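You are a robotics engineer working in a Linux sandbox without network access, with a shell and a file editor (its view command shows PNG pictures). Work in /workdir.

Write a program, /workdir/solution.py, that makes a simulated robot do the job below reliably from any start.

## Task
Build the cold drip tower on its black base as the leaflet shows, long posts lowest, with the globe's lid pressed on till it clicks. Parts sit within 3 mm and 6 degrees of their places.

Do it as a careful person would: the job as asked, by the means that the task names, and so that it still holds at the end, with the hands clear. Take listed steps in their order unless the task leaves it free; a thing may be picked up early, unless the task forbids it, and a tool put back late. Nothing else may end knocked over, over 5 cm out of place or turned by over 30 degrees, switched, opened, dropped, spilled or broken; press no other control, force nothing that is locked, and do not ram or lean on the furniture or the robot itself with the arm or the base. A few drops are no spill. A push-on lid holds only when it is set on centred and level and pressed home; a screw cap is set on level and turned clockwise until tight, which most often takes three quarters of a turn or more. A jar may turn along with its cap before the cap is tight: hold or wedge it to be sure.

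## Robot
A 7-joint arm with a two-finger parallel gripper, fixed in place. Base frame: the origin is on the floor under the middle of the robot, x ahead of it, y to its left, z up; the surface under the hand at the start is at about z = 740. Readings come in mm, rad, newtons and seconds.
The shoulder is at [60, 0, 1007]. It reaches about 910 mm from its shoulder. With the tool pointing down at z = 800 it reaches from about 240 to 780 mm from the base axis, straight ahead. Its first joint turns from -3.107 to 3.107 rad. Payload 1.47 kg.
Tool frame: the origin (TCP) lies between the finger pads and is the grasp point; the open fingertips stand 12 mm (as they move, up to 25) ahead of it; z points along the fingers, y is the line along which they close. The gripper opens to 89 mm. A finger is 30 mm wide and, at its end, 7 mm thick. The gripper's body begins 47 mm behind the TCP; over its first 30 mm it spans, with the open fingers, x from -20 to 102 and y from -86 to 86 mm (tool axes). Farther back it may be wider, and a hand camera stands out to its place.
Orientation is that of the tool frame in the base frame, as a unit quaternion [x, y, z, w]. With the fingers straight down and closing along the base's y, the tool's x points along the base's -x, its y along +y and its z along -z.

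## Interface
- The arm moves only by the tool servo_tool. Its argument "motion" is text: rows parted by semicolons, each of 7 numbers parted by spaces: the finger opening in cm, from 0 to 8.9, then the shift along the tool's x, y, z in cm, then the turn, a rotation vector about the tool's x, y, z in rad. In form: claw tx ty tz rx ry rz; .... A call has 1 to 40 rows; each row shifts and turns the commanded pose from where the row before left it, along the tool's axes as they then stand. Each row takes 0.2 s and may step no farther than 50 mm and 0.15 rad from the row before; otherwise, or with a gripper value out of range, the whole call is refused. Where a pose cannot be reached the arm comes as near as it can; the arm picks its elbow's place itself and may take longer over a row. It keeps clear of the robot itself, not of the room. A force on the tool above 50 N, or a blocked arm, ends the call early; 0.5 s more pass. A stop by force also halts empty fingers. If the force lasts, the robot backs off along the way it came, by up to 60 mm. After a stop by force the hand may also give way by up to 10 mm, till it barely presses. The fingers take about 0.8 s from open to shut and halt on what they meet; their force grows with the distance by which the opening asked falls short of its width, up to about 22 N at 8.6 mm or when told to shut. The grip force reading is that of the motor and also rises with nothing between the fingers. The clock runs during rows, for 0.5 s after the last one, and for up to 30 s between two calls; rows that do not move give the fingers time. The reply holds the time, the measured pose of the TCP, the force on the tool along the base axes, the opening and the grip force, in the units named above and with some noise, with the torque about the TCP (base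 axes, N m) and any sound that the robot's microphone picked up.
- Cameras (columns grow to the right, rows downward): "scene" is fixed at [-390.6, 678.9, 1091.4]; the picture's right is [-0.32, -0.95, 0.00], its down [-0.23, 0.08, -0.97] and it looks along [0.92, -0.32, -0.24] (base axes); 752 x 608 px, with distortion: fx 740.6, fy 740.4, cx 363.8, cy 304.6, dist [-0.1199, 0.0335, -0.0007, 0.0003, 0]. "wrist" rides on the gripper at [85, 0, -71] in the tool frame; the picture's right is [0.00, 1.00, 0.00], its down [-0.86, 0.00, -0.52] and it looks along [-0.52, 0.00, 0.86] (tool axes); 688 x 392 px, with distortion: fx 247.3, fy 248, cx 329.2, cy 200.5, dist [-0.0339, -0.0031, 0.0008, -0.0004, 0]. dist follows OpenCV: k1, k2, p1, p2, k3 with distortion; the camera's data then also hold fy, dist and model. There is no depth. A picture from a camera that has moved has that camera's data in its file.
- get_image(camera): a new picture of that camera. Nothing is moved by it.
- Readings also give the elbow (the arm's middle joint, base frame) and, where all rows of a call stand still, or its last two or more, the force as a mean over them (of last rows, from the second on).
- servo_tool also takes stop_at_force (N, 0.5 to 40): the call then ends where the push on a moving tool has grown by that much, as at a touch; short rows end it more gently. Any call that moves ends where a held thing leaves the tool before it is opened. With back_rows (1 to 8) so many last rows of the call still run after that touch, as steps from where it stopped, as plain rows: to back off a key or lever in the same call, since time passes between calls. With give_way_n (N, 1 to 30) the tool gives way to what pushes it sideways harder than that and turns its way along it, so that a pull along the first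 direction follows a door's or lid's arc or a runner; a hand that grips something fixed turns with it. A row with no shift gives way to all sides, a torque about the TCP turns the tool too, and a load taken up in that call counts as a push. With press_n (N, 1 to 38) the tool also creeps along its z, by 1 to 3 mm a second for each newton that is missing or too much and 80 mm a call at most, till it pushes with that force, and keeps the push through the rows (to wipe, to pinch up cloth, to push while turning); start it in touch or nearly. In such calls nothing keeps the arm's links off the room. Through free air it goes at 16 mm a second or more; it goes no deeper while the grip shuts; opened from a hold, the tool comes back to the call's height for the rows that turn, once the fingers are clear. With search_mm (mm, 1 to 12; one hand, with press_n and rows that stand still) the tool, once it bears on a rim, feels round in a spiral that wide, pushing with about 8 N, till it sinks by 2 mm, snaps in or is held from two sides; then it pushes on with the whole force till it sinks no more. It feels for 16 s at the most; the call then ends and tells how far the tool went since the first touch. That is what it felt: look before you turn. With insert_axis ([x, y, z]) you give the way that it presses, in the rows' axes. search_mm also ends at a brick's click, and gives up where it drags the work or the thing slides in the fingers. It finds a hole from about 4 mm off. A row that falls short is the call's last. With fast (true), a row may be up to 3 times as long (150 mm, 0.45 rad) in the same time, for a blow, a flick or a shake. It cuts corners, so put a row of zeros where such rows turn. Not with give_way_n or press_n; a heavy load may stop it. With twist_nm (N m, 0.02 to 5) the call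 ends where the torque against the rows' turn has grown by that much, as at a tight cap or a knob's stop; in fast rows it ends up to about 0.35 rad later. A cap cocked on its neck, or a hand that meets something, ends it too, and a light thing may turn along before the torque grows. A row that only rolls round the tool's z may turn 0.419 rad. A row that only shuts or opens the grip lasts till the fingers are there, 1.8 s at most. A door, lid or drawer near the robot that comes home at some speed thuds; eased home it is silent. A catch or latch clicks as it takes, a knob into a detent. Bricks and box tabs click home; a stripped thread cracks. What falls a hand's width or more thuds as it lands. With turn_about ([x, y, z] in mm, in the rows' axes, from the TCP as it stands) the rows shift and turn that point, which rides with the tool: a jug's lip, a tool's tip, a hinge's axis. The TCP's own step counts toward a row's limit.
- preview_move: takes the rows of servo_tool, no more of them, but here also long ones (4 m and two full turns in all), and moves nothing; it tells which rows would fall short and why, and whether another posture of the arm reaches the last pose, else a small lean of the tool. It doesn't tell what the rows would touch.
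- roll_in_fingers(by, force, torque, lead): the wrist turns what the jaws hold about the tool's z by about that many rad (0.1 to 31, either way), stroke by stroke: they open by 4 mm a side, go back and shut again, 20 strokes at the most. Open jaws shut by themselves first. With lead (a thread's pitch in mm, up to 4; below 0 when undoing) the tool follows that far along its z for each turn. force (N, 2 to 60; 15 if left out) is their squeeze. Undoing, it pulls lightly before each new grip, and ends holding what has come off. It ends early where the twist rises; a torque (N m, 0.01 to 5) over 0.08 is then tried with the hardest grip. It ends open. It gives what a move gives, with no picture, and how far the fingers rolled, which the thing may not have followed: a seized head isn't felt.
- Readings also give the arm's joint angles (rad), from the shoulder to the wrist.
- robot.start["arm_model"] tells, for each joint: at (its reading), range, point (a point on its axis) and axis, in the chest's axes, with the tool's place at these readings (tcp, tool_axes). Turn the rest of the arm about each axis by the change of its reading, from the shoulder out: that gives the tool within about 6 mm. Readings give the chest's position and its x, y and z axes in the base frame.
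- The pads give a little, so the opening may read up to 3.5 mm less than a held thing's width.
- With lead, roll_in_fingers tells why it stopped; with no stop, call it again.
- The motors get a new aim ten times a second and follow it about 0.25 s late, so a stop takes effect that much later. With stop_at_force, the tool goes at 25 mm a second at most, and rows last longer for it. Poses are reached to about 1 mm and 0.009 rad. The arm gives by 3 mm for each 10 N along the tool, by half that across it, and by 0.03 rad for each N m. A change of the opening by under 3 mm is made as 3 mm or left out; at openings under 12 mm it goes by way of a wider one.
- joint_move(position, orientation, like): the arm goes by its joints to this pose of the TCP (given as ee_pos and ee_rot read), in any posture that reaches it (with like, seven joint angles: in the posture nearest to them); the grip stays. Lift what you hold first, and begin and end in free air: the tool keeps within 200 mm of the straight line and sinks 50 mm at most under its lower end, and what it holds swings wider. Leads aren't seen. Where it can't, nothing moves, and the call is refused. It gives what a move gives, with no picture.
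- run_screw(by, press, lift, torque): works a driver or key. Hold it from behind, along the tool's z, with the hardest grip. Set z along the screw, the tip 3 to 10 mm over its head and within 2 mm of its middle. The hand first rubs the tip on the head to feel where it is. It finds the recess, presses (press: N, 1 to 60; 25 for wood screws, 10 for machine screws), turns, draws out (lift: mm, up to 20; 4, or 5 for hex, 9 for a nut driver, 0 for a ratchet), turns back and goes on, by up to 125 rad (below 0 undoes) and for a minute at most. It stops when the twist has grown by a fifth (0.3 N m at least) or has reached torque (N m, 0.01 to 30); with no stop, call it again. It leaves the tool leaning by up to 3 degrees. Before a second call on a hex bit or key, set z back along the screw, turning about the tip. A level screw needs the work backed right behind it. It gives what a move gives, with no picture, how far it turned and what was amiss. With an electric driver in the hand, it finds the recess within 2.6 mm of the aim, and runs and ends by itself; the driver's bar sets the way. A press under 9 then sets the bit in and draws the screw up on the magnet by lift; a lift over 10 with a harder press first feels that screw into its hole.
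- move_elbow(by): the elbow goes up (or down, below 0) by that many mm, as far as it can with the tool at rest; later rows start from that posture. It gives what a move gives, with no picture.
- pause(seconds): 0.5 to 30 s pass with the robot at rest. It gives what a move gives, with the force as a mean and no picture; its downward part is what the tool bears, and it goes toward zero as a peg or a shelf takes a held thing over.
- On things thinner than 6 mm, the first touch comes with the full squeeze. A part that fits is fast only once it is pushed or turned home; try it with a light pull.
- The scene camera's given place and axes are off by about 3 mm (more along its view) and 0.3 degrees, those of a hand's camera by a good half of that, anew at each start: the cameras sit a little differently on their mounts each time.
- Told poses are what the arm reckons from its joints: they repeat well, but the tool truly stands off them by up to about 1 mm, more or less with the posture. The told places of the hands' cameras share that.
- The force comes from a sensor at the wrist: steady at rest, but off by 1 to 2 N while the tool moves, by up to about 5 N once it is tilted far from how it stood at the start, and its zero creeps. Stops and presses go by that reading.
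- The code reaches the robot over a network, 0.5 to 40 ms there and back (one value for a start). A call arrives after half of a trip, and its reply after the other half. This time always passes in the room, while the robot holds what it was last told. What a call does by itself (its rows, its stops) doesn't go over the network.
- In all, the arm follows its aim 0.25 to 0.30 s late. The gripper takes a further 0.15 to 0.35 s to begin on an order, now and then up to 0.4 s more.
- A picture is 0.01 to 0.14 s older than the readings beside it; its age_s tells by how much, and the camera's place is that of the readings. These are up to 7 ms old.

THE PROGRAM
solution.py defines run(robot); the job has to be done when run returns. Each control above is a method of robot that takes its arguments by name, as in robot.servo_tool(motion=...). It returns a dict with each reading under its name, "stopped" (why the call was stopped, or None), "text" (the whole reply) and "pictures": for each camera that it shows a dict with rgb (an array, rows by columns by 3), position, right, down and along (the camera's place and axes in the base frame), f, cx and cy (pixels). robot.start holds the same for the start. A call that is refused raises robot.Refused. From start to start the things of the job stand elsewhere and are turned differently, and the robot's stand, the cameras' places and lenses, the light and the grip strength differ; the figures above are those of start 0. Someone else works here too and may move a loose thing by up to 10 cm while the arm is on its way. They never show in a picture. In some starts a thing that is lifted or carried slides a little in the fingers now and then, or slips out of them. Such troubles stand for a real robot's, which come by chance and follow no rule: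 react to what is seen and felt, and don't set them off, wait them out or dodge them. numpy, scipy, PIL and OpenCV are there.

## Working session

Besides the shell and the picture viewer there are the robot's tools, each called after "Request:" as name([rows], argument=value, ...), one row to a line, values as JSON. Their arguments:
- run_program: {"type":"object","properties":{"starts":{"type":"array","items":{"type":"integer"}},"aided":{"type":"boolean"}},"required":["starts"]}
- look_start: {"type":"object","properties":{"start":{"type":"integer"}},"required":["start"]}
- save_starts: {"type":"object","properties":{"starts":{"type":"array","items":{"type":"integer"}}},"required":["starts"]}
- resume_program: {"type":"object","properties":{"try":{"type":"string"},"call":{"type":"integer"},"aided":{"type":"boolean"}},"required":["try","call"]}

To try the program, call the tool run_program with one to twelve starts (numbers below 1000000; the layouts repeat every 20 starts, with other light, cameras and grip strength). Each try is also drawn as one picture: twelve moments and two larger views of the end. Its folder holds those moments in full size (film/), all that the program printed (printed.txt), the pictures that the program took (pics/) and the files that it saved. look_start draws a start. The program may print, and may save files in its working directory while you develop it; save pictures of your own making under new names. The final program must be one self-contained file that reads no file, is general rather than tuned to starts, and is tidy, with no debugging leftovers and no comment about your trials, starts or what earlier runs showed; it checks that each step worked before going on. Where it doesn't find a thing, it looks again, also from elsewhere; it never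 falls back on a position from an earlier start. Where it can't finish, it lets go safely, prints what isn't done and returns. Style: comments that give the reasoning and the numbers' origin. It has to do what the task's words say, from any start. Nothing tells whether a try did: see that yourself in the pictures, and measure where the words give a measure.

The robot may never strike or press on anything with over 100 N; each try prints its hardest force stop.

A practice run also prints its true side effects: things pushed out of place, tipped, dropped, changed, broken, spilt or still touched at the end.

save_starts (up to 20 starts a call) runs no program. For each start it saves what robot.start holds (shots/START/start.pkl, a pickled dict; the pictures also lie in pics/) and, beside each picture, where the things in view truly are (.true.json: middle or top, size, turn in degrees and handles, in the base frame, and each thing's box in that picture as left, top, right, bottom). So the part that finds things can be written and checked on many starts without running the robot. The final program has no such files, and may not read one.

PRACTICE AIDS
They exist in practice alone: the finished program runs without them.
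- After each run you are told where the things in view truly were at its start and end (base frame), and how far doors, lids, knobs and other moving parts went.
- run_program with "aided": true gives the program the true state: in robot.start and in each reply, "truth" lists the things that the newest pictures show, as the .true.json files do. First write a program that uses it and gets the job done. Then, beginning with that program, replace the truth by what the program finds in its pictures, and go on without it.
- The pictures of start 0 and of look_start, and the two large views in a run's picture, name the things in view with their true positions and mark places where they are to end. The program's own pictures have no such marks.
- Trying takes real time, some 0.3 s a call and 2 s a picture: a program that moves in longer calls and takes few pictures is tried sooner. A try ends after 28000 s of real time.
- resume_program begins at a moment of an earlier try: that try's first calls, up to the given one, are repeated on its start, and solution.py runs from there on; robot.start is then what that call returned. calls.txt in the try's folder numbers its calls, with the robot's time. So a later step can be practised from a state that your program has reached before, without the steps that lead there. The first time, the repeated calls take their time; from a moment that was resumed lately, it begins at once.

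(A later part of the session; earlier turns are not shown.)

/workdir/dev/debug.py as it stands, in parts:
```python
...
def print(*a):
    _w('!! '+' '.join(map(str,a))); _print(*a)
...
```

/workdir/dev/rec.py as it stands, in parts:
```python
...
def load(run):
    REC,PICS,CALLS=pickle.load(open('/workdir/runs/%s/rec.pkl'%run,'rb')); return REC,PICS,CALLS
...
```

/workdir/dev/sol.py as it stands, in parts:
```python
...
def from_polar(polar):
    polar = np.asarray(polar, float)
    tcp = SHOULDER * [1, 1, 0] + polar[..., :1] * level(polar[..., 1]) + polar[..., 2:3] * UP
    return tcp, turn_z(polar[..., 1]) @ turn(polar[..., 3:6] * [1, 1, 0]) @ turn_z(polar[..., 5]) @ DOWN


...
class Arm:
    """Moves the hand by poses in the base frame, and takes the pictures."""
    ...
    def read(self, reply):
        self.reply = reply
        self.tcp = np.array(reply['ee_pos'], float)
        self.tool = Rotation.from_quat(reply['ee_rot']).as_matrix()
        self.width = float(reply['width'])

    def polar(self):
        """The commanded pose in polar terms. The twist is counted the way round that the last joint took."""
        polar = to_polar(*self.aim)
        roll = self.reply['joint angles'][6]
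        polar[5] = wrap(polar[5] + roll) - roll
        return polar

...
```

```bash
cd /workdir; sed -n 300,560p src/60_job.py; cat dev/debug.py dev/dropper.py dev/mk.sh dev/final.sh dev/rec.py dev/t34.py
```

```text
    # ---- setting down

    def measure_tower(self, views, parts):
        """Shifts the whole tower by what the views show of the topmost base or plate among these parts of it."""
        disc = [thing for thing in parts if thing.kind in ('base', 'plate')][-1]
        trial, others = disc.copy(), self.things(disc) + [self.held] * bool(self.held)
        support = fit([(trial, freedom(2, 0, 0, 0.01))], views, others, (5, 3))[0]
        self.log('tower', disc, support=support, moved=trial.foot - disc.foot, view=views[-1], trial=trial)
        if support < 0.25:   # the base is a loose thing too, which someone may have moved
            grid = bench_map(disc.foot, 140)
            found = disc.kind == 'base' and find_parts(['base'], views, grid, np.ones(grid.shape[:2], bool), self.loose)
            if not found or found[0].score < SURE:
                return
            trial = Thing('base', found[0].foot, turn_z(disc.yaw + wrap(found[0].yaw - disc.yaw, 2 * np.pi / 3)))
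        spin, pivot = trial.axes @ disc.axes.T, disc.foot
        for thing in self.tower:
            thing.foot, thing.axes = trial.foot + spin @ (thing.foot - pivot), spin @ thing.axes
        if flat_gap(trial.foot, pivot) > 10:
            raise Trouble('the base has been moved')

    def lower(self, tcp, tool, start, force=3.0):
        """Lowers the held thing by touch from so high over a pose, and gives the height at which it bears.
        The arm stops 0.3 s late and the pads slide at about 10 N, so it goes slowly where a touch is likely."""
        arm = self.arm
        if start is not None:
            if arm.aim[0][2] < tcp[2] + start - 1:
                self.expect(arm.line(np.r_[arm.aim[0][:2], tcp[2] + start], step=5, rest=0), 'raising it')
            self.expect(arm.line(tcp + start * UP, tool, step=5), 'lining it up')
            arm.trim(tcp + start * UP, tool)
        heights = [arm.aim[0][2] - tcp[2]]
        while heights[-1] > -11:
            heights.append(heights[-1] - (4 if 20 < heights[-1] < heights[0] - 10 else 1.5))
        poses = [(np.r_[arm.aim[0][:2], tcp[2] + height], arm.aim[1]) for height in heights[1:]]
        stopped = arm.servo(poses, rest=1, stop_at_force=force)
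        self.expect(None, 'setting it down')
        self.log('touch', self.held, left=arm.tcp - tcp)
        if not stopped:
            self.expect(arm.line(tcp + heights[0] * UP, step=5), 'raising it')
            raise Trouble(f'there was nothing under the {self.held.kind} where it was to stand')
        return arm.tcp[2] - tcp[2]

    def seat(self, tcp, tool, entry, rim):
        """Feels the held thing into its seat. Where it bears on the rim it hops to the next spot, since dragging
        would swing it in the fingers. It is in when it gets clearly lower than the rim. As it may have slid
        unseen, it is also in at a spot that lets it lower than another by about the rim's height.
        The first attempt gives up early and is strict, since a second look at the part may explain the miss."""
        hops = (HOPS if self.misses else HOPS[:7]) @ turn_z(np.arctan2(tool[1, 1], tool[0, 1]) + np.pi / 2).T
        highs, start = [], entry + 5
        for hop in hops:
            highs.append(self.lower(tcp + hop, tool, start))
            start = highs[-1] + (rim + 2 if rim < 16 else 3)   # clear of a low rim even if it is in already
            if min(highs) < rim - 3 or np.ptp(highs) > max(rim - 3, 4.5):
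                best = np.argmin(highs)
                high = highs[-1] if highs[-1] < highs[best] + 1.5 else self.lower(tcp + hops[best], tool, highs[-1] + 3)
                if high > 2.5:   # in, but rubbing
                    high = self.lower(tcp, tool, None, force=6)
                if high < (12 if self.misses else 4.5):
                    return
                break
        free = np.r_[self.arm.aim[0][:2], tcp[2] + max(highs) + entry + 8]
        self.expect(self.arm.line(free, step=5), 'lifting it off')
        raise Trouble(f'the {self.held.kind} did not go into its place')

    def put(self, place):
        """Sets the held thing down at a place aside, or without one on the tower, and checks that it stays."""
        arm, thing = self.arm, self.held
        goal = place or goal_on(self.tower)
        stance = best_stance(goal, self.grasp, self.things(), placing=True)
        if stance is None:
            raise Trouble(f'there is no room for the hand to set the {thing.kind} down')
        self.travel(stance.tcp + (HOLDS[thing.kind][3] + 8) * UP, stance.tool)
        view = arm.view()
        view.centre_on_fingers(arm.tcp, arm.tool, arm.width)
        self.check_hold(view)
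        if not place:
            self.measure_tower([view], self.tower)
            goal = goal_on(self.tower)

        # The pose nearest to the planned one that has the thing's axis right, and a plate's holes over the posts.
        axes = stance.tool @ self.grasp.tool.T
        axes = turn(turn_between(axes[:, 2], goal.axis)) @ axes
        if place:
            self.set_aside.append(thing.kind)
        if goal.tilt > 0.1:   # it rolls or tips when it is let go, so it has to be found anew
            self.lower(goal.foot + axes @ self.grasp.tcp, axes @ self.grasp.tool, 20)
            self.let_go(stance.opening)
            self.dropped = True
            return self.look_again(goal.middle)
        if thing.kind == 'plate':
            axes = turn_z(wrap(goal.yaw - np.arctan2(axes[1, 0], axes[0, 0]), 2 * np.pi / 3)) @ axes
        seat = 'upper plate' if thing.kind == 'plate' and self.tower[-1].kind == 'short post' else thing.kind
        entry, rim = SEATS[seat] if goal.foot[2] > BENCH + 1 else (3, 11)
        self.seat(goal.foot + axes @ self.grasp.tcp, axes @ self.grasp.tool, entry, rim)
        self.let_go(stance.opening)

        thing.foot, thing.axes = goal.foot, axes
        if place:
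            self.loose.append(thing)
            self.foreseen = False
        else:
            self.tower.append(thing)
            self.check_top()

    def judge_top(self, views):
        """How well the views speak for the newest part in its seat, and the pose near there that they show
        clearly better, if there is one."""
        top = self.tower[-1]
        trial, others = top.copy(), self.things(top)
        if top.kind == 'rod':   # lying across the lid it would have its knob in much the same place
            find_shaft(trial, views, np.radians(np.arange(40, 101, 2)))
        elif top.kind in ('globe', 'cylinder') and len(views) > 1:
            trial = with_best_lean(trial, views, others)
        fit([(trial, freedom(3, 5, 0.1, 0.03))], views, others)
        seated, astray = (presence(thing, views, others) for thing in (top, trial))
        self.log('checked', top, seated=seated, astray=astray, view=views[-1], trial=trial)
        off = np.linalg.norm(trial.middle - top.middle) + trial.tilt * top.span > 5
        return seated, trial if off and astray > max(1.3 * seated, SEEN) else None

    def check_top(self):
        """Measures how the newest part sits in its seat's play, and looks more closely if it may not be in it."""
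        top, view = self.tower[-1], self.arm.view()
        faint, trial = top.shape.stuff in ('glass', 'steel'), top.copy()
        fit([(trial, freedom(0.5 if faint else 1, 0, 0, 0.01 * top.shape.keyed))], [view], self.things(top), (4, 3))
        self.tower[-1] = trial
        seated, astray = self.judge_top([view])
        if astray or seated < (0.33 if faint else 0.45):
            self.tower[-1] = top
            self.check_tower()

    def check_tower(self, views=None):
        """Looks at the tower from three sides. A newest part that is not in its seat counts as loose again."""
        top = self.tower[-1]
        views = views or self.look_round(top.middle, 230, 3)
        self.measure_tower(views, self.tower[:-1])
        seated, astray = self.judge_top(views)
        if seated > SEEN and not astray:
            return
        self.tower.pop()
        self.dropped = True
        if astray:
            astray.views = views
            self.loose.append(astray)
        else:
            self.lost_at = np.r_[top.foot[:2], BENCH + 20]
        raise Trouble(f'the {top.kind} is not in its seat')

    def press_lid(self):
        """Presses the lid home with the shut fingertips; the pads alone would slide on it."""
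        arm, lid = self.arm, self.tower[-1]
        top = lid.foot + lid.shape.height * UP
        spot = to_polar(top, DOWN)
        for lean in np.radians([0, 8, 16, 24, 32]):
            tool = from_polar([*spot[:3], 0, -lean, 0])[1]
            tcp = top - tool @ [-15 * (lean > 0), 0, fingertip(0)]   # a leaning finger touches with its corner
            if posture(tcp + 25 * UP, tool)[3] < 0.7:
                break
        self.travel(tcp + 25 * UP, tool)
        arm.grip(0)
        for force in (16, 24, 32):   # push fits take up to 30 N
            arm.line(tcp + 5 * UP, tool, step=10)
            arm.line(tcp - 14 * UP, tool, step=2, stop_at_force=force)
            self.log('press', lid, left=arm.tcp - tcp)
            arm.line(tcp + 25 * UP, tool, step=10)
            if arm.clicks:
                lid.foot[2] -= 1
                self.clicked = True
                return
        self.check_tower()
        raise Trouble('the lid did not click')

    # ---- the whole

    def carry_out(self, thing, stance, place):
        self.log('plan', thing, cost=stance.cost, polar=to_polar(stance.tcp, stance.tool), opening=stance.opening, aside=place and place.foot)
        self.pick(thing, stance)
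        self.arm.clicks = 0
        self.put(place)

    def put_aside(self):
        """Frees the hand by putting what it holds at the best place that this grasp allows."""
        for upright in (True, False) if self.misses < 4 else (False, True):   # laying it down needs no aim
            for place, _ in self.places_aside(self.held, upright):
                if best_stance(place, self.grasp, self.things(), placing=True):
                    return self.put(place)
        raise Trouble(f'there is no place to set the {self.held.kind} aside')

    def work_on(self):
        """Does the next piece of the job, from whatever state the last one has left."""
        due = STEPS[len(self.tower)][0]
        if self.held:
            # After two misses a fresh grasp is more promising than a third try, unless that has failed too.
            self.misses += 1
            return self.put(None) if self.held.kind == due and self.misses % 2 else self.put_aside()
        if self.tower[-1].kind == 'lid' and not self.clicked:
            return self.press_lid()
        known = any(thing.kind == due for thing in self.loose)
        if self.missing() and (self.lost_at is not None or self.searches < (2 if known else 6)):
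            return self.search()
        if not known:
            raise Trouble(f'no {due} is to be seen')
        thing, stance, place = self.next_move()
        if stance is None:
            # It may lie otherwise than it seemed, or be something else that only looks like it.
            if self.setbacks % 3 == 2:
                self.loose.remove(thing)
            else:
                near = [other for other in self.loose if flat_gap(other.middle, thing.middle) < 120]
                self.look_again(thing.middle, *near)
            raise Trouble(f'there is no way to take the {due}')
        return self.carry_out(thing, stance, place)

    def build(self):
        highest = 0
        while len(self.tower) < len(STEPS) and self.setbacks < 9:
            try:
                if self.tower:
                    self.work_on()
                else:
                    self.survey()
                if len(self.tower) > highest:
                    highest, self.setbacks, self.failed = len(self.tower), 0, []
            except Trouble as trouble:
                print('Setback:', trouble)
                self.setbacks += 1

    def finish(self):
        """Leaves the hand empty and well over everything."""
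        arm = self.arm
        if self.held:
            try:
                self.put_aside()
            except Trouble:
                if self.held:   # whatever lies under it takes it, so that it does not fall
                    arm.line(np.r_[arm.aim[0][:2], BENCH], step=4, stop_at_force=4)
                    self.let_go(min(arm.width + 12, 89))
        self.travel(*from_polar([340, arm.polar()[1], 1170, 0, -0.3, 0]), exact=False)

    def log(self, *args, **kwargs):
        pass


def run(robot):
    job = Job(robot)
    job.build()
    try:
        job.finish()
    except Trouble as trouble:
        print('The hand could not be drawn back:', trouble)
    left = [kind for kind, _, _ in STEPS[max(len(job.tower), 1):]]
    if left:
        print('Not done. Not on the tower:', ', '.join(left) + ('.' if job.clicked else '. The lid has not clicked.'))
    else:
        print('The tower is built.')


# ======== development wrapper
import pickle as _pk, time as _time
np.set_printoptions(precision=1, suppress=True, linewidth=200)
_N={'tower base':'base','small carafe':'carafe','long post':'long post','short post':'short post','tower plate':'plate','grounds cylinder':'cylinder','filter disc':'disc','drip spreader':'spreader','water globe':'globe','globe lid':'lid','drip valve rod':'rod'}
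class _Spy:
    def __init__(s,r): s.r=r; s.start=r.start; s.Refused=r.Refused; s.n=0; s.truth=[]; s.pic=0
    def __getattr__(s,name):
        def call(**k):
            out=getattr(s.r,name)(**k); s.n+=1
            _CALLS.append((s.n,name,{a:(b if a!='motion' else b.count(';')+1) for a,b in k.items()},{a:b for a,b in out.items() if a not in('pictures','truth','text')}))
            if name=='get_image':
                s.pic=s.n
                pic=dict(out['pictures'][k['camera']]); pic['jpg']=cv2.imencode('.jpg',pic.pop('rgb')[:,:,::-1].copy(),[cv2.IMWRITE_JPEG_QUALITY,95,cv2.IMWRITE_JPEG_SAMPLING_FACTOR,cv2.IMWRITE_JPEG_SAMPLING_FACTOR_444])[1]
                pic['camera']=k['camera']; pic['hand']=(out.get('ee_pos'),out.get('ee_rot'),out.get('width')); pic['truth']=out.get('truth'); _PICS[s.n]=pic
                if 'truth' in out: t=out['truth']; s.truth=t['things'] if isinstance(t,dict) else t
            else:
                if out.get('heard'): _w('    HEARD %d %s'%(s.n,out['heard']))
                if out.get('stopped') and 'as much as was asked' not in out['stopped']: _w('    STOP %d %s'%(s.n,out['stopped'][:150]))
            return out
        return call
_L=[]; _REC=[]; _PICS={}; _CALLS=[]
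def _w(t): _L.append(t); open('log.txt','a').write(t+'\n')
def _err(job,thing):
    c=[t for t in job.arm.robot.truth if _N.get(t['name'])==thing.kind]
    if not c: return ''
    mid=thing.middle+(6*UP if thing.kind=='base' else 0)
    t=min(c,key=lambda t:np.linalg.norm(mid-t['centre']))
    y=' yaw %.1f'%np.degrees(wrap(thing.yaw-np.radians(t['yaw']+90),np.radians(120))) if thing.kind in('base','plate') else ''
    return ' ERR%s tilt %.0f/%d%s'%(mid-t['centre'],np.degrees(thing.tilt),t['tilt'],y)
def _log(job,tag,thing=None,view=None,trial=None,quiet=False,**k):
    if quiet: return
    if tag=='found': k['at']=thing.middle
    if tag=='plan': k['cam']=job.arm.camera.offset[:3]; k['t']=job.arm.reply['clock']; k['cpu']=_time.process_time()
    txt=' '.join('%s %s'%(a,('%.2f'%b if isinstance(b,float) else b)) for a,b in k.items())
    if view is not None: txt+=_err(job,thing)+(' TRIAL'+_err(job,trial) if trial else '')
    if tag in('touch','search','press','gripped'): txt+=' F%s w%.1f'%(np.array(job.arm.reply['wrist_force']),job.arm.width)
    _w('%s%d %s %s %s'%('' if tag=='plan' else '  ',job.arm.robot.n,tag,thing.kind if thing else '',txt))
    if view is not None:
        dump=lambda t:(t.kind,t.foot.copy(),t.axes.copy())
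        _REC.append(dict(tag=tag,pic=job.arm.robot.pic,thing=dump(thing),things=[dump(t) for t in job.things()],held=job.held and dump(job.held),hand=(job.arm.tcp,job.arm.tool,job.arm.width),offset=job.arm.camera.offset,wood=job.arm.camera.wood,truth=job.arm.robot.truth))
Job.log=_log
_run=run; _print=print
def print(*a):
    _w('!! '+' '.join(map(str,a))); _print(*a)
def run(robot):
    t0=_time.time()
    try: _run(_Spy(robot))
    finally: _pk.dump((_REC,_PICS,_CALLS),open('rec.pkl','wb')); _w('real time %.0f cpu %.0f'%(_time.time()-t0,_time.process_time()))


# ======== practice harness: lets go of parts mid-carry to exercise the recovery
_P={'carafe':.35,'long post':.2,'short post':.25,'plate':.25,'cylinder':.3,'disc':.4,'spreader':.2,'globe':.3,'lid':.2,'rod':.6}
_rng=np.random.default_rng(); _done=set()
_travel=Job.travel
def _tr(job,tcp,tool,*a,**k):
    key=(len(job.tower),)
    if job.held and key not in _done:
        _done.add(key)
        if _rng.random()<_P[job.held.kind]:
            spy=job.arm.robot; real=spy.servo_tool
            def servo(motion,**o):
                rows=[r.split() for r in motion.split(';')]
                n=int(_rng.integers(0,max(len(rows)-5,1))); rows=rows[:n+5]
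                for r in rows[n:]: r[0]='%.3f'%min(job.arm.width/10+0.8,8.9)
                del spy.servo_tool
                out=dict(real(motion='; '.join(' '.join(r) for r in rows),**o)); out['stopped']='the held thing left the tool (harness)'
                _w('DROP %s at row %d tcp %s'%(job.held.kind,n,out['ee_pos'])); return out
            spy.servo_tool=servo
    return _travel(job,tcp,tool,*a,**k)
Job.travel=_tr
#!/bin/sh
cd /workdir; cat src/[0-9]*.py > dev/sol.py; cat dev/sol.py dev/debug.py > solution.py; python3 -c "import ast;ast.parse(open('solution.py').read())"
#!/bin/sh
cd /workdir; python3 - <<'PY'
import glob,re,ast
s=''.join(open(f).read() for f in sorted(glob.glob('src/[0-9]*.py')))
s=s.replace("\n    def log(self, *args, **kwargs):\n        pass\n","")
s=''.join(l for l in s.splitlines(True) if not l.lstrip().startswith('self.log('))
assert 'self.log' not in s and 'truth' not in s.replace('feel the truth','')
ast.parse(s); open('solution.py','w').write(s); print(len(s.splitlines()),'lines')
PY
from tv import *
def load(run):
    REC,PICS,CALLS=pickle.load(open('/workdir/runs/%s/rec.pkl'%run,'rb')); return REC,PICS,CALLS
def view_of(PICS,n,offset=None,wood=None,hand=None):
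    p=dict(PICS[n]); p['rgb']=cv2.imdecode(p['jpg'],1)[:,:,::-1].copy()
    cam=Camera(); cam.wood=wood
    if offset is not None: cam.offset=offset
    hand=hand or hand_of(p)
    v=View(p,cam,hand if p['camera']=='wrist' else None); v.rgb=p['rgb']; v.hand=hand; v.truth=p['truth']; return v
def calls(CALLS,a,b):
    for n,name,k,o in CALLS:
        if a<=n<=b: print(n,name,k,'t',o.get('clock'),o.get('ee_pos'),'F',o.get('wrist_force'),'w',o.get('width'),'ff',o.get('finger_force'),o.get('heard') or '',(o.get('stopped') or '')[:60])
from rec import *
R,P,C=load(sys.argv[1]); a,b=int(sys.argv[2]),int(sys.argv[3])
for n,name,k,o in C:
    if a<=n<=b and name!='get_image':
        tcp=np.array(o['ee_pos']); tool=Rotation.from_quat(o['ee_rot']).as_matrix()
        print(n,name[:5],k.get('motion',''),to_polar(tcp,tool),'j',np.array(o['joint angles']),'el',round(o['elbow'][2]-posture(tcp,tool)[0][2]),'st %.1f'%posture(tcp,tool)[3],(o.get('stopped') or '')[:40])
```

```bash
cd /workdir; cat src/[0-9]*.py > dev/sol.py; ls runs | tail -30; cd dev; grep -n "unwound\|!!\|STOP" ../runs/021_start246/log.txt | cut -c1-220 | head -70
```

```text
018_start206
018_start207
018_start208
018_start209
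018_start210
018_start211
020_start220
020_start221
020_start222
020_start223
020_start224
020_start225
020_start226
020_start231
020_start232
020_start233
020_start234
020_start235
021_start240
021_start241
021_start242
021_start243
021_start244
021_start245
021_start246
021_start247
021_start248
021_start249
021_start250
021_start251
100:    STOP 202 stopped in row 14: the held thing left the tool; the commanded pose is now the measured one
101:!! Setback: the short post slipped out of the fingers while on the way
118:!! Setback: the plate slipped out of the fingers while on the way
121:!! Setback: the short post is not in its seat
122:  260 unwound  first 2.47 joints [ 2.3 -0.  -2.3  1.4 -0.   1.7  0. ]
137:  315 unwound  first -2.28 joints [-1.9 -0.   2.3  1.4  0.   1.7  0. ]
142:    STOP 323 stopped in row 14: the held thing left the tool; the commanded pose is now the measured one
143:!! Setback: the short post slipped out of the fingers while on the way
144:  325 unwound  first -1.90 joints [-1.9 -0.   2.1  1.5  0.   1.7 -0. ]
145:  329 unwound  first -1.68 joints [-1.6 -0.   2.2  1.5  0.   1.7 -0. ]
146:  334 unwound  first -2.50 joints [-2.1  0.   2.5  1.5 -0.   1.7  0. ]
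147:  338 unwound  first -1.29 joints [-1.4 -0.   2.1  1.4  0.   1.7 -0. ]
149:  342 unwound  first -2.03 joints [-2.  -0.   2.3  1.4  0.   1.7 -0. ]
150:  346 unwound  first -1.83 joints [-0.2  0.   0.2  1.5 -0.   1.7  0. ]
157:!! Setback: while on the way: the arm fell short
165:!! Setback: the short post did not go into its place
168:!! Setback: there was nothing under the short post where it was to stand
197:!! Setback: the plate is not in its seat
200:!! Setback: while backing off: the arm fell short
203:!! Setback: the hand met something at the plate
204:!! Not done. Not on the tower: plate, globe, lid, rod. The lid has not clicked.
```

```bash
cd /workdir/dev; python3 t34.py 021_start246 295 345; python3 - <<'E'
import pickle
s=pickle.load(open('/workdir/shots/0/start.pkl','rb'))
print(s['arm_model'])
E
```

```text
296 servo 25 [428.85   0.76 800.1    0.03   0.     1.62] j [ 0.05  0.21  0.69  2.39 -0.18  0.6  -1.5 ] el -3 st 0.0 
298 servo 4 [428.6    0.76 787.8    0.04  -0.     1.63] j [ 0.06  0.24  0.67  2.4  -0.21  0.57 -1.49] el -3 st 0.0 
299 servo 2 [430.04   0.76 788.4    0.03   0.     1.62] j [ 0.07  0.24  0.67  2.39 -0.23  0.58 -1.47] el -4 st 0.0 
300 servo 2 [429.1    0.76 788.3    0.04   0.01   1.63] j [ 0.06  0.25  0.67  2.38 -0.21  0.58 -1.49] el -4 st 0.0 
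301 servo 2 [429.1    0.76 788.2    0.04  -0.     1.63] j [ 0.06  0.24  0.67  2.39 -0.21  0.57 -1.49] el -4 st 0.0 
302 servo 22 [429.85   0.75 768.9    0.04  -0.     1.63] j [ 0.09  0.3   0.63  2.39 -0.28  0.52 -1.44] el -5 st 0.0 stopped in row 15: the force on the tool
303 servo 2 [429.85   0.75 768.9    0.04  -0.     1.63] j [ 0.09  0.3   0.63  2.39 -0.28  0.52 -1.44] el -5 st 0.0 
304 servo 6 [429.04   0.75 823.5    0.04   0.     1.63] j [ 0.01  0.14  0.73  2.38 -0.09  0.66 -1.58] el -1 st 0.0 
305 servo 24 [500.59   0.92 903.2   -0.29   0.49   0.19] j [ 0.68  0.66  0.52  1.38 -0.46  1.75  0.12] el -9 st 0.0 
307 servo 21 [380.16   0.61 900.7    0.52  -0.18  -0.28] j [ 0.07 -0.23  0.28  2.54  0.78  0.95 -0.5 ] el 0 st 0.0 
309 servo 25 [392.73   1.07 884.7   -0.71  -0.08   0.44] j [-0.15 -0.4   1.52  2.43 -0.39  0.9   0.09] el -22 st 0.0 
311 servo 23 [499.56   0.7  903.9    0.29   0.49  -0.19] j [-1.96 -0.8   2.23  1.35  0.68  1.86 -0.26] el -32 st 0.0 
313 move_  [499.64   0.7  904.1    0.29   0.49  -0.19] j [-2.28 -0.63  2.75  1.38  0.4   1.73 -0.08] el -5 st 0.0 
314 servo 15 [ 459.54    0.4  1170.6    -0.      0.     -0.01] j [-1.92 -0.01  2.32  1.45  0.    1.7   0.01] el 0 st 0.0 
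315 joint  [ 459.54    0.4  1170.6    -0.      0.     -0.01] j [-1.92 -0.01  2.32  1.45  0.    1.7   0.01] el 0 st 0.0 
316 servo 25 [434.14   0.67 815.9    0.59   0.09  -1.43] j [-2.   -0.41  2.37  2.15  0.89  1.2   0.58] el -11 st 0.0 
318 servo 1 [433.37   0.69 807.3    0.59   0.07  -1.45] j [-2.01 -0.41  2.41  2.16  0.91  1.17  0.58] el -11 st 0.0 
319 servo 7 [431.12   0.74 772.     0.59   0.04  -1.51] j [-1.98 -0.48  2.45  2.19  1.01  1.11  0.53] el -13 st 0.0 
320 servo 2 [431.12   0.74 772.1    0.59   0.04  -1.51] j [-1.98 -0.48  2.45  2.19  1.01  1.11  0.53] el -12 st 0.0 
321 servo 4 [431.13   0.74 796.5    0.59   0.04  -1.51] j [-1.97 -0.41  2.43  2.2   0.95  1.12  0.59] el -10 st 0.0 
323 servo 40 [ 429.62    0.59 1036.8     0.59   -0.1    -1.13] j [-1.9   0.25  2.27  2.11  0.43  1.25  0.78] el -5 st 0.0 stopped in row 14: the held thing left t
324 servo 22 [ 459.88    0.29 1169.6    -0.      0.     -0.  ] j [-1.86 -0.    2.15  1.45  0.    1.69 -0.  ] el 0 st 0.0 
325 joint  [ 459.88    0.29 1169.7    -0.      0.     -0.  ] j [-1.86 -0.    2.15  1.45  0.    1.69 -0.  ] el 0 st 0.0 
326 servo 17 [491.02   0.86 914.9   -0.29   0.49   0.2 ] j [-1.68 -0.66  2.46  1.43  0.08  1.67 -0.28] el -14 st 0.0 
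328 servo 15 [ 460.1     0.56 1169.8     0.      0.     -0.  ] j [-1.65 -0.01  2.2   1.45  0.01  1.69 -0.  ] el 0 st 0.0 
329 joint  [ 460.1     0.56 1169.7     0.      0.     -0.  ] j [-1.65 -0.01  2.2   1.45  0.01  1.69 -0.  ] el 0 st 0.0 
330 servo 14 [362.32   0.64 923.9    0.27  -0.26  -0.13] j [-1.8   0.69  2.29  2.7  -0.33  0.71  0.28] el -37 st 0.0 
332 move_  [362.26   0.64 923.8    0.27  -0.26  -0.13] j [-2.5   0.47  3.    2.7   0.36  0.71 -0.24] el -1 st 0.0 
333 servo 15 [ 459.04    0.34 1170.3    -0.     -0.01    0.  ] j [-2.11  0.01  2.46  1.46 -0.01  1.68  0.  ] el 0 st 0.0 
334 joint  [ 458.83    0.34 1169.7    -0.     -0.01   -0.  ] j [-2.11  0.01  2.45  1.47 -0.01  1.68  0.01] el 0 st 0.0 
335 servo 21 [384.17   1.02 897.4   -0.71  -0.07   0.44] j [-1.29  0.06  2.67  2.4  -0.79  1.16  0.38] el 0 st 0.0 
337 servo 18 [ 461.21    0.72 1170.5     0.     -0.      0.  ] j [-1.43 -0.01  2.15  1.45  0.01  1.69 -0.01] el 0 st 0.0 
338 joint  [ 461.14    0.72 1170.4     0.     -0.      0.  ] j [-1.43 -0.01  2.14  1.45  0.01  1.69 -0.01] el 0 st 0.0 
339 servo 14 [490.79   0.63 915.2    0.29   0.49  -0.2 ] j [-2.03 -0.73  2.27  1.4   0.62  1.83 -0.24] el -26 st 0.0 
341 servo 15 [ 460.89    0.33 1170.      0.      0.      0.  ] j [-1.57 -0.02  1.88  1.45  0.02  1.69 -0.02] el 0 st 0.0 
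342 joint  [ 460.58    0.33 1170.1     0.      0.      0.  ] j [-1.96 -0.01  2.29  1.45  0.01  1.69 -0.01] el 0 st 0.0 
343 servo 16 [344.4    0.3  986.9   -0.73  -0.59   0.27] j [-1.83  0.69  2.73  2.75 -1.24  1.39  0.92] el -11 st 0.2 
345 servo 18 [ 460.2    0.  1169.8   -0.    -0.     0. ] j [-1.42  0.3   1.7   1.44 -0.3   1.73  0.24] el -11 st 0.0 
{'at': [1.61844, -0.52028, -1.09327, 1.89072, -0.45431, 1.51529, -2.52671], 'range': [[-3.05433, 3.05433], [-2.02458, 2.05949], [-3.05433, 3.05433], [-0.05236, 3.15905], [-3.05433, 3.05433], [-1.65806, 3.10669], [-3.05433, 3.05433]], 'point': [[60.0, 0.0, 0.0], [60.0, 0.0, 0.0], [66.9, -145.5, 254.2], [112.5, -122.4, 266.2], [415.1, 48.6, 316.4], [415.1, 48.6, 316.4], [477.0, 92.6, 219.4]], 'axis': [[0.0, 0.0, 1.0], [-0.9989, -0.0477, 0.0], [0.0237, -0.4966, 0.8676], [-0.4958, 0.7478, 0.4416], [0.8166, 0.5745, -0.056], [-0.5752, 0.818, 0.0038], [-0.0026, 0.0028, -1.0]], 'slides': [False, False, False, False, False, False, False], 'tcp': [476.6, 93.0, 69.6], 'tool_axes': [[-1.0, 0.0021, 0.0026], [0.0021, 1.0, 0.0028], [-0.0026, 0.0028, -1.0]]}
```

```bash
cd /workdir; cat dev/sol.py > solution.py; cat >> solution.py <<'E'


def run(robot):
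    np.set_printoptions(precision=2, suppress=True, linewidth=200)
    arm = Arm(robot)
    def show(tag): print(tag, arm.polar(), np.array(arm.reply['joint angles']), arm.reply['clock'], arm.reply.get('stopped'))
    def jm(r, b, z, like, tag):
        tcp, tool = from_polar([r, b, z, 0, 0, 0])
        try:
            arm.read(robot.joint_move(position=tcp.tolist(), orientation=Rotation.from_matrix(tool).as_quat().tolist(), like=like))
            arm.aim = (arm.tcp, arm.tool)
            show(tag); print('   ', arm.reply['text'][:200].replace('\n', ' | '))
        except robot.Refused as e:
            print(tag, 'refused', e)
    show('start')
    b = 0.4
    for r, z in ((520, 1170), (400, 1170), (550, 1150), (460, 1170), (490, 1170)):
        jm(r, b, z, [b, (r - 460) / 300, 0, 1.45, 0, 1.7, 0], 'unwind r=%d' % r)
        jm(430, b, 1170, [-2.4, 0.1, 2.8, 1.5, 0, 1.7, 0], '  wind')
E
echo ok
```

```text
ok
```

Request:
resume_program(try="021_start246", call=314)

```text
start 246: the program ran to its end; ended at 654 s after 10 calls; force stops 0; side effects: none; picture: runs/022_start246/film.png
truly, at the start (base frame, mm): tower base middle [526.0, -2.0, 754.0], turned -94.0 degrees; small carafe middle [589.0, -257.0, 777.0], turned 106.0 degrees; long post middle [466.0, 405.0, 809.0], turned -90.0 degrees; long post middle [526.0, 405.0, 809.0], turned -90.0 degrees; long post middle [586.0, 405.0, 809.0], turned -90.0 degrees; tower plate middle [456.0, 218.0, 746.0], turned -72.0 degrees; short post middle [466.0, 345.0, 791.0], turned -90.0 degrees; short post middle [526.0, 345.0, 791.0], turned -90.0 degrees; short post middle [586.0, 345.0, 791.0], turned -90.0 degrees; tower plate middle [725.0, 179.0, 746.0], turned -17.0 degrees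; grounds cylinder middle [665.0, -49.0, 777.0], turned -94.0 degrees; filter disc middle [481.0, -336.0, 757.0], turned -127.0 degrees; drip spreader middle [650.0, -434.0, 748.0], turned 100.0 degrees; water globe middle [349.0, -165.0, 788.0], turned -37.0 degrees; drip valve rod middle [550.0, -355.0, 794.0], turned -90.0 degrees; globe lid middle [376.0, -16.0, 749.0], turned 27.0 degrees
truly, at the end (base frame, mm): tower base middle [526.0, -2.0, 754.0], turned -94.0 degrees; small carafe middle [526.0, -2.0, 793.0], turned 132.0 degrees; long post middle [581.0, -6.0, 816.0], turned -131.0 degrees; long post middle [502.0, 48.0, 815.0], turned -124.0 degrees; long post middle [495.0, -47.0, 815.0], turned -145.0 degrees; tower plate middle [685.0, -8.0, 746.0], turned 14.0 degrees; short post middle [357.0, 310.0, 749.0], turned -133.0 degrees; short post middle [502.0, 48.0, 905.0], turned -175.0 degrees; short post middle [495.0, -47.0, 905.0], turned -77.0 degrees; tower plate middle [526.0, -2.0, 858.0], turned -94.0 degrees; grounds cylinder middle [527.0, -2.0, 873.0], turned -98.0 degrees; filter disc middle [527.0, -3.0, 884.0], turned -92.0 degrees; drip spreader middle [527.0, -2.0, 912.0], turned 130.0 degrees; water globe middle [349.0, -165.0, 788.0], turned -37.0 degrees; drip valve rod middle [550.0, -355.0, 794.0], turned -90.0 degrees; globe lid middle [376.0, -16.0, 749.0], turned 27.0 degrees
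_rot: [0.98, 0.2, 0.0, -0.001] | wrist_force: [-0.1, 0.0, -0.2] | ft_torque: [-0.01, -0.02, 0.0] | width: 38.0 | finger_force: 0.0 | joint angles: [0.403, -0.206, -
  wind [ 430.82    0.4  1170.      0.      0.      0.  ] [-2.19  0.12  2.64  1.56 -0.05  1.68  0.05] 631.9 None
    clock: 631.9 | ee_pos: [456.8, 167.8, 1170.0] | ee_rot: [0.98, 0.199, -0.002, -0.001] | wrist_force: [-0.1, 0.0, -0.8] | ft_torque: [0.01, -0.02, 0.0] | width: 38.0 | finger_force: 0.0 | joint angles: [-2.189, 0.11
unwind r=550 [ 550.22    0.4  1150.3     0.      0.     -0.  ] [ 0.39  0.35  0.01  1.05 -0.01  1.74  0.  ] 635.6 None
    clock: 635.6 | ee_pos: [566.9, 214.0, 1150.3] | ee_rot: [0.98, 0.198, -0.002, 0.0] | wrist_force: [0.0, -0.3, -0.2] | ft_torque: [0.04, 0.0, -0.01] | width: 38.0 | finger_force: 0.0 | joint angles: [0.389, 0.353, 0
  wind [ 429.8     0.4  1170.1     0.01   -0.     -0.  ] [-2.21  0.12  2.66  1.57 -0.05  1.68  0.05] 639.3 None
    clock: 639.3 | ee_pos: [455.9, 167.3, 1170.1] | ee_rot: [0.98, 0.198, 0.0, -0.003] | wrist_force: [0.0, -0.3, -0.4] | ft_torque: [0.03, 0.0, 0.0] | width: 38.0 | finger_force: 0.1 | joint angles: [-2.211, 0.122, 2.
unwind r=460 [ 460.26    0.4  1169.9     0.      0.     -0.  ] [-0.18  0.01  0.58  1.45 -0.    1.69  0.  ] 643.0 None
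    clock: 643.0 | ee_pos: [483.9, 179.3, 1169.9] | ee_rot: [0.98, 0.198, -0.002, -0.001] | wrist_force: [0.0, -0.1, -0.3] | ft_torque: [0.02, 0.0, 0.0] | width: 38.0 | finger_force: 0.1 | joint angles: [-0.178, 0.007,
  wind [ 430.04    0.4  1170.      0.      0.     -0.  ] [-2.23  0.12  2.68  1.57 -0.05  1.68  0.05] 646.1 None
    clock: 646.1 | ee_pos: [456.2, 167.2, 1170.0] | ee_rot: [0.98, 0.198, -0.001, 0.0] | wrist_force: [0.1, -0.2, -0.4] | ft_torque: [0.04, 0.01, 0.0] | width: 38.0 | finger_force: 0.1 | joint angles: [-2.231, 0.117, 2
unwind r=490 [ 489.64    0.4  1170.1     0.     -0.      0.  ] [ 0.37  0.11  0.03  1.32 -0.    1.71  0.  ] 649.8 None
    clock: 649.8 | ee_pos: [511.1, 190.4, 1170.1] | ee_rot: [0.98, 0.199, 0.001, -0.001] | wrist_force: [-0.4, -0.2, -0.6] | ft_torque: [0.02, -0.05, -0.01] | width: 38.0 | finger_force: 0.1 | joint angles: [0.368, 0.1
  wind [ 430.07    0.4  1169.9    -0.     -0.      0.  ] [-2.22  0.12  2.67  1.57 -0.06  1.67  0.05] 653.5 None
    clock: 653.5 | ee_pos: [456.2, 167.3, 1169.9] | ee_rot: [0.98, 0.199, 0.002, 0.0] | wrist_force: [-0.1, -0.2, -0.5] | ft_torque: [0.03, -0.02, 0.0] | width: 38.0 | finger_force: 0.1 | joint angles: [-2.22, 0.122, 2
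```

```bash
cd /workdir; cp dev/final_018.py solution.py; grep -v "^    clock" runs/022_start246/printed.txt
```

```text
start [ 459.6     0.4  1170.5    -0.      0.     -0.01] [-1.92 -0.01  2.32  1.45  0.    1.7   0.01] 617.3 None
unwind r=520 [ 519.66    0.4  1170.3    -0.     -0.     -0.  ] [ 0.38  0.24  0.03  1.15 -0.01  1.75  0.01] 620.6 None
  wind [ 429.81    0.4  1169.5     0.     -0.     -0.  ] [-2.23  0.12  2.68  1.58 -0.05  1.67  0.04] 624.3 None
unwind r=400 [ 399.66    0.4  1170.4     0.     -0.      0.  ] [ 0.4  -0.21 -0.    1.67  0.    1.68 -0.  ] 628.1 None
  wind [ 430.82    0.4  1170.      0.      0.      0.  ] [-2.19  0.12  2.64  1.56 -0.05  1.68  0.05] 631.9 None
unwind r=550 [ 550.22    0.4  1150.3     0.      0.     -0.  ] [ 0.39  0.35  0.01  1.05 -0.01  1.74  0.  ] 635.6 None
  wind [ 429.8     0.4  1170.1     0.01   -0.     -0.  ] [-2.21  0.12  2.66  1.57 -0.05  1.68  0.05] 639.3 None
unwind r=460 [ 460.26    0.4  1169.9     0.      0.     -0.  ] [-0.18  0.01  0.58  1.45 -0.    1.69  0.  ] 643.0 None
  wind [ 430.04    0.4  1170.      0.      0.     -0.  ] [-2.23  0.12  2.68  1.57 -0.05  1.68  0.05] 646.1 None
unwind r=490 [ 489.64    0.4  1170.1     0.     -0.      0.  ] [ 0.37  0.11  0.03  1.32 -0.    1.71  0.  ] 649.8 None
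  wind [ 430.07    0.4  1169.9    -0.     -0.      0.  ] [-2.22  0.12  2.67  1.57 -0.06  1.67  0.05] 653.5 None
```

```bash
cd /workdir/dev; for s in 241 242 246 247 251 248 249 250 245; do echo == $s; grep -n -B3 "fell short\|blocked" ../runs/021_start$s/log.txt | cut -c1-200; done
```

```text
== 241
76-  189 hold long post slide 0.00 swing 0.00 there 0.66 ERR[-18.3  14.9   0.4] tilt 90/90 TRIAL ERR[-18.3  14.9   0.4] tilt 90/90
77-  191 hold long post slide 0.00 swing 0.00 there 0.76 ERR[-0.2  1.3 23.8] tilt 0/179 TRIAL ERR[-0.2  1.3 23.8] tilt 0/179
78-  191 tower base support 0.51 moved [ 0.2 -0.7  0. ] ERR[ 0.2  1.2 -0. ] tilt 0/0 yaw 0.3 TRIAL ERR[ 0.4  0.4 -0. ] tilt 0/0 yaw 0.3
79:!! Setback: while lining it up: the arm fell short
80:!! Setback: while on the way: the arm fell short
== 242
56-DROP long post at row 11 tcp [456.8, 431.2, 1022.2]
57-!! Setback: the long post slipped out of the fingers while on the way
58-  131 found long post score 0.77 at [332.2 538.9 750.4] ERR[ 0.2 -0.1  1.4] tilt 90/90
59:    STOP 132 the arm was blocked (forearm on the robot's body); the commanded pose is now the measured one
60:    STOP 133 stopped in row 3: the arm was blocked (forearm on the robot's body); the commanded pose is now the measured one
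61:!! Setback: while on the way: stopped in row 3: the arm was blocked (forearm on the robot's body); the commanded pose is now the measured one
== 246
154-  353 seen short post there 0.68 ERR[ 0.6 -0.1  0.1] tilt 90/90
155-  356 gripped short post  F[-0.5  1.6 -0.3] w17.6
156-  358 hold short post slide 0.00 swing 0.00 there 0.44 ERR[0.5 0.  0.3] tilt 90/90 TRIAL ERR[0.5 0.  0.3] tilt 90/90
157:!! Setback: while on the way: the arm fell short
--
197-!! Setback: the plate is not in its seat
198-486 plan plate cost 0.65 polar [486.6   0.1 953.1   0.    0.   -0.5] opening 73.70 aside None cam [0.4 1.2 1.2] t 934.50 cpu 68.83
199-  488 seen plate there 0.20 ERR[-14.9   0.3   7.9] tilt 3/162 yaw 50.7
200:!! Setback: while backing off: the arm fell short
== 247
249-  692 touch spreader left [0.5 0.5 5.8] F[-0.1 -0.3 -0.5] w56.0
250-  693 touch spreader left [0.9 0.8 3.3] F[ 0.  -0.2 -0.5] w56.0
251-695 plan short post cost 1.85 polar [766.5   0.9 775.9  -0.   -0.4  -1.3] opening 38.00 aside [180.7 511.  748.9] cam [-1.5  0.5  2.8] t 1347.90 cpu 125.83
252:!! Setback: while on the way: the arm fell short
== 251
104-!! Setback: there is no way to take the disc
105-  277 found disc score 0.37 at [707.9 420.3 791.7] ERR[202.9  -6.7  37.7] tilt 0/119
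106-277 plan disc cost 3.77 polar [766.9   0.6 825.4  -0.   -0.4  -0.1] opening 31.70 aside None cam [-1.3 -0.9  1.4] t 556.50 cpu 80.19
107:!! Setback: while on the way: the arm fell short
108-279 plan disc cost 3.77 polar [766.9   0.6 825.4  -0.   -0.4  -0.1] opening 31.70 aside None cam [-1.3 -0.9  1.4] t 564.70 cpu 80.91
109:!! Setback: while on the way: the arm fell short
110-281 plan disc cost 3.77 polar [766.9   0.6 825.4  -0.   -0.4  -0.1] opening 31.70 aside None cam [-1.3 -0.9  1.4] t 567.80 cpu 81.62
111:!! Setback: while on the way: the arm fell short
112-283 plan disc cost 3.77 polar [766.9   0.6 825.4  -0.   -0.4  -0.1] opening 31.70 aside None cam [-1.3 -0.9  1.4] t 570.80 cpu 82.28
113:!! Setback: while on the way: the arm fell short
114-285 plan disc cost 3.77 polar [766.9   0.6 825.4  -0.   -0.4  -0.1] opening 31.70 aside None cam [-1.3 -0.9  1.4] t 573.80 cpu 82.91
115:!! Setback: while on the way: the arm fell short
116-287 plan disc cost 3.77 polar [766.9   0.6 825.4  -0.   -0.4  -0.1] opening 31.70 aside None cam [-1.3 -0.9  1.4] t 576.80 cpu 83.51
117:!! Setback: while on the way: the arm fell short
118-289 plan disc cost 3.77 polar [766.9   0.6 825.4  -0.   -0.4  -0.1] opening 31.70 aside None cam [-1.3 -0.9  1.4] t 579.80 cpu 84.15
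119:!! Setback: while on the way: the arm fell short
== 248
== 249
== 250
== 245
```

```bash
cd /workdir/dev; python3 t34.py 021_start241 184 200; echo; python3 t34.py 021_start242 126 136; echo; python3 t34.py 021_start246 350 362; echo;  python3 t34.py 021_start246 486 494; echo; python3 t34.py 021_start247 694 700; echo; python3 t34.py 021_start251 274 283
```

```text
184 servo 1 [632.67   1.01 797.8   -0.87   0.09  -1.68] j [ 1.27  1.05  0.02  1.07 -0.81  1.48  2.23] el -1 st 0.5 
185 servo 7 [629.27   0.96 769.6   -0.87   0.05  -1.62] j [ 1.2   1.05  0.04  1.16 -0.87  1.4   2.27] el 0 st 0.6 
186 servo 2 [630.61   0.95 769.7   -0.87   0.05  -1.62] j [ 1.2   1.06  0.04  1.15 -0.87  1.4   2.26] el -1 st 0.6 
187 servo 2 [630.53   0.95 770.    -0.87   0.04  -1.63] j [ 1.2   1.05  0.04  1.16 -0.87  1.39  2.27] el 0 st 0.6 
188 servo 4 [630.09   0.95 794.4   -0.87   0.05  -1.63] j [ 1.2   1.    0.04  1.17 -0.86  1.42  2.24] el -1 st 0.6 
190 servo 37 [428.41   0.9  884.6   -0.47   0.52   0.74] j [ 0.76  0.46  0.4   1.74 -0.46  1.64 -0.33] el -4 st 0.0 
192 servo 5 [429.9    0.9  874.5   -0.47   0.52   0.73] j [ 0.76  0.48  0.39  1.74 -0.47  1.62 -0.31] el -4 st 0.0 
193 servo 7 [423.99   0.9  874.5   -0.46   0.52   0.74] j [ 0.75  0.46  0.4   1.77 -0.46  1.6  -0.33] el -4 st 0.0 
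194 servo 17 [520.09   1.1  866.1   -0.61   0.33   1.07] j [ 1.02  0.68  0.42  1.49 -0.7   1.62 -0.56] el -7 st 0.0 
196 servo 7 [513.85   1.07 856.4    0.06  -0.04   1.09] j [ 0.41  0.32  0.67  2.06 -0.19  0.79 -0.98] el -5 st 0.0 
197 servo 2 [514.45   1.07 856.7    0.07  -0.04   1.1 ] j [ 0.41  0.33  0.67  2.06 -0.18  0.79 -0.99] el -6 st 0.0 
198 servo 2 [513.93   1.07 855.     0.07  -0.05   1.09] j [ 0.41  0.33  0.67  2.07 -0.18  0.78 -0.99] el -5 st 0.0 
199 servo 2 [514.17   1.07 851.9    0.08  -0.04   1.09] j [ 0.41  0.34  0.67  2.06 -0.18  0.78 -0.99] el -6 st 0.0 
200 servo 13 [514.58   1.07 846.2    0.08  -0.04   1.09] j [ 0.41  0.35  0.66  2.06 -0.2   0.77 -0.98] el -6 st 0.0 stopped in row 7: the force on the tool 

126 servo 20 [527.56   0.75 922.1    0.27  -0.27  -0.1 ] j [-0.13  0.13  0.81  2.16  0.32  0.67 -0.22] el -1 st 0.0 
128 servo 15 [542.25   0.63 891.2    0.74  -0.13  -0.39] j [-0.35  0.52  0.82  1.92  0.48  0.95 -0.14] el -15 st 0.0 
130 servo 22 [422.33   0.96 924.1   -0.35  -0.78   0.04] j [ 0.09 -0.61  1.12  2.91  0.18 -0.15  0.14] el -39 st 0.4 
132 move_  [424.02   0.96 926.    -0.34  -0.78   0.04] j [ 0.1  -0.58  1.19  2.88  0.49 -0.15 -0.11] el -37 st 0.5 the arm was blocked (forearm on the robo
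133 servo 15 [424.17   0.96 926.1   -0.34  -0.78   0.04] j [ 0.09 -0.58  1.19  2.88  0.49 -0.15 -0.11] el -37 st 0.5 stopped in row 3: the arm was blocked (f
134 move_  [424.09   0.96 926.    -0.34  -0.78   0.04] j [ 0.09 -0.58  1.19  2.88  0.49 -0.15 -0.11] el -37 st 0.5 
135 servo 27 [599.17   1.15 824.8   -0.04  -0.01  -1.44] j [-1.24 -0.85  2.17  1.62  0.74  1.07  1.02] el -46 st 0.0 

351 move_  [ 351.42    0.25 1009.5    -0.5    -0.53    0.19] j [ 0.31 -0.76  0.22  2.75 -0.63  0.82  0.42] el -5 st 0.0 
352 servo 31 [496.84   0.8  816.9    0.5    0.32  -1.01] j [0.52 0.58 0.1  1.71 0.38 1.29 0.65] el -1 st 0.0 
354 servo 1 [493.87   0.81 808.5    0.5    0.31  -1.02] j [0.53 0.59 0.11 1.73 0.39 1.26 0.64] el 0 st 0.0 
355 servo 7 [481.07   0.85 772.1    0.51   0.29  -1.06] j [0.55 0.61 0.12 1.81 0.41 1.15 0.63] el -1 st 0.0 
356 servo 2 [481.21   0.85 772.1    0.51   0.29  -1.06] j [0.55 0.61 0.12 1.81 0.41 1.15 0.63] el -1 st 0.0 
357 servo 4 [481.36   0.85 797.3    0.51   0.29  -1.06] j [0.55 0.56 0.13 1.81 0.4  1.2  0.65] el -1 st 0.0 
359 servo 40 [ 418.2    -0.14 1035.5     0.64   -0.75    0.71] j [ 0.47 -0.81 -0.79  2.71  0.47  0.41 -1.28] el -49 st 0.0 
360 servo 4 [420.75  -0.15 976.1    0.66  -0.77   0.72] j [ 0.65 -0.83 -1.02  2.79  0.52  0.22 -1.48] el -71 st 0.3 
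361 move_  [420.76  -0.15 976.6    0.65  -0.76   0.72] j [-0.11 -0.44 -0.3   2.69  1.32  0.68 -2.  ] el -2 st 0.3 
362 servo 7 [420.42  -0.14 970.5    0.64  -0.75   0.71] j [-0.11 -0.43 -0.29  2.69  1.31  0.67 -1.99] el -2 st 0.3 

487 servo 14 [ 488.96    0.08 1008.3     0.01    0.05   -0.47] j [-0.32  0.09  0.41  1.82 -0.02  1.29  0.48] el 0 st 0.0 
489 servo 1 [489.4    0.08 997.     0.01   0.05  -0.47] j [-0.31  0.09  0.41  1.84 -0.03  1.26  0.49] el -1 st 0.0 
490 servo 7 [487.63   0.08 956.2   -0.     0.05  -0.47] j [-0.3   0.12  0.4   1.93 -0.05  1.15  0.5 ] el -1 st 0.0 
491 servo 2 [487.64   0.08 955.     0.     0.05  -0.47] j [-0.3   0.12  0.4   1.94 -0.05  1.15  0.51] el -1 st 0.0 
492 servo 2 [487.75   0.08 954.     0.     0.05  -0.47] j [-0.3   0.12  0.4   1.93 -0.05  1.15  0.51] el 0 st 0.0 
493 servo 2 [487.45   0.08 954.8    0.01   0.04  -0.47] j [-0.31  0.11  0.4   1.95 -0.04  1.13  0.5 ] el 0 st 0.0 
494 servo 2 [489.85   0.08 962.3   -0.01   0.04  -0.46] j [-0.3   0.11  0.4   1.92 -0.05  1.16  0.5 ] el 0 st 0.0 

694 servo 2 [540.5    0.94 765.8    0.22  -0.18   0.88] j [ 0.56  0.49  0.33  2.12  0.2   0.4  -1.15] el -3 st 0.0 
695 servo 6 [531.11   0.91 818.4    0.22  -0.18   0.91] j [ 0.5   0.35  0.36  2.14  0.23  0.52 -1.17] el -2 st 0.0 
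696 servo 30 [751.4    0.9  845.    -0.03  -0.37  -1.28] j [ 0.99  0.87 -0.13  1.24  0.09  0.66  1.25] el -2 st 0.0 
697 servo 21 [ 339.07    0.87 1156.3     0.04   -0.29    0.02] j [ 1.   -0.67 -0.1   2.17 -0.04  1.35  0.03] el -1 st 0.0 

275 servo 12 [ 421.67    1.47 1084.1     0.     -0.38   -0.01] j [ 3.   -0.07 -1.46  1.68  3.05 -1.09 -3.04] el 10 st 0.0 
276 servo 25 [ 425.      1.43 1084.2     0.     -0.39   -0.01] j [ 3.05 -0.09 -1.52  1.68  3.01 -1.08 -3.02] el 8 st 0.0 
278 servo 12 [ 424.9     1.43 1085.1     0.     -0.39   -0.01] j [ 3.04 -0.09 -1.52  1.67  3.01 -1.08 -3.02] el 8 st 0.0 
279 servo 27 [ 426.35    1.42 1085.1     0.     -0.39   -0.01] j [ 3.08 -0.09 -1.55  1.67  3.   -1.08 -3.01] el 8 st 0.0 
280 servo 12 [ 426.33    1.42 1085.9     0.     -0.39   -0.01] j [ 3.08 -0.09 -1.55  1.67  3.   -1.09 -3.01] el 8 st 0.0 
281 servo 27 [ 427.79    1.42 1086.1    -0.     -0.4    -0.01] j [ 3.05 -0.09 -1.54  1.67  3.01 -1.08 -3.01] el 8 st 0.0 
282 servo 12 [ 427.48    1.42 1086.9     0.     -0.4    -0.01] j [ 3.05 -0.09 -1.54  1.67  3.01 -1.08 -3.01] el 8 st 0.0 
283 servo 27 [ 428.43    1.41 1087.      0.     -0.4    -0.  ] j [ 3.08 -0.1  -1.56  1.67  3.   -1.08 -3.01] el 8 st 0.0 
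```

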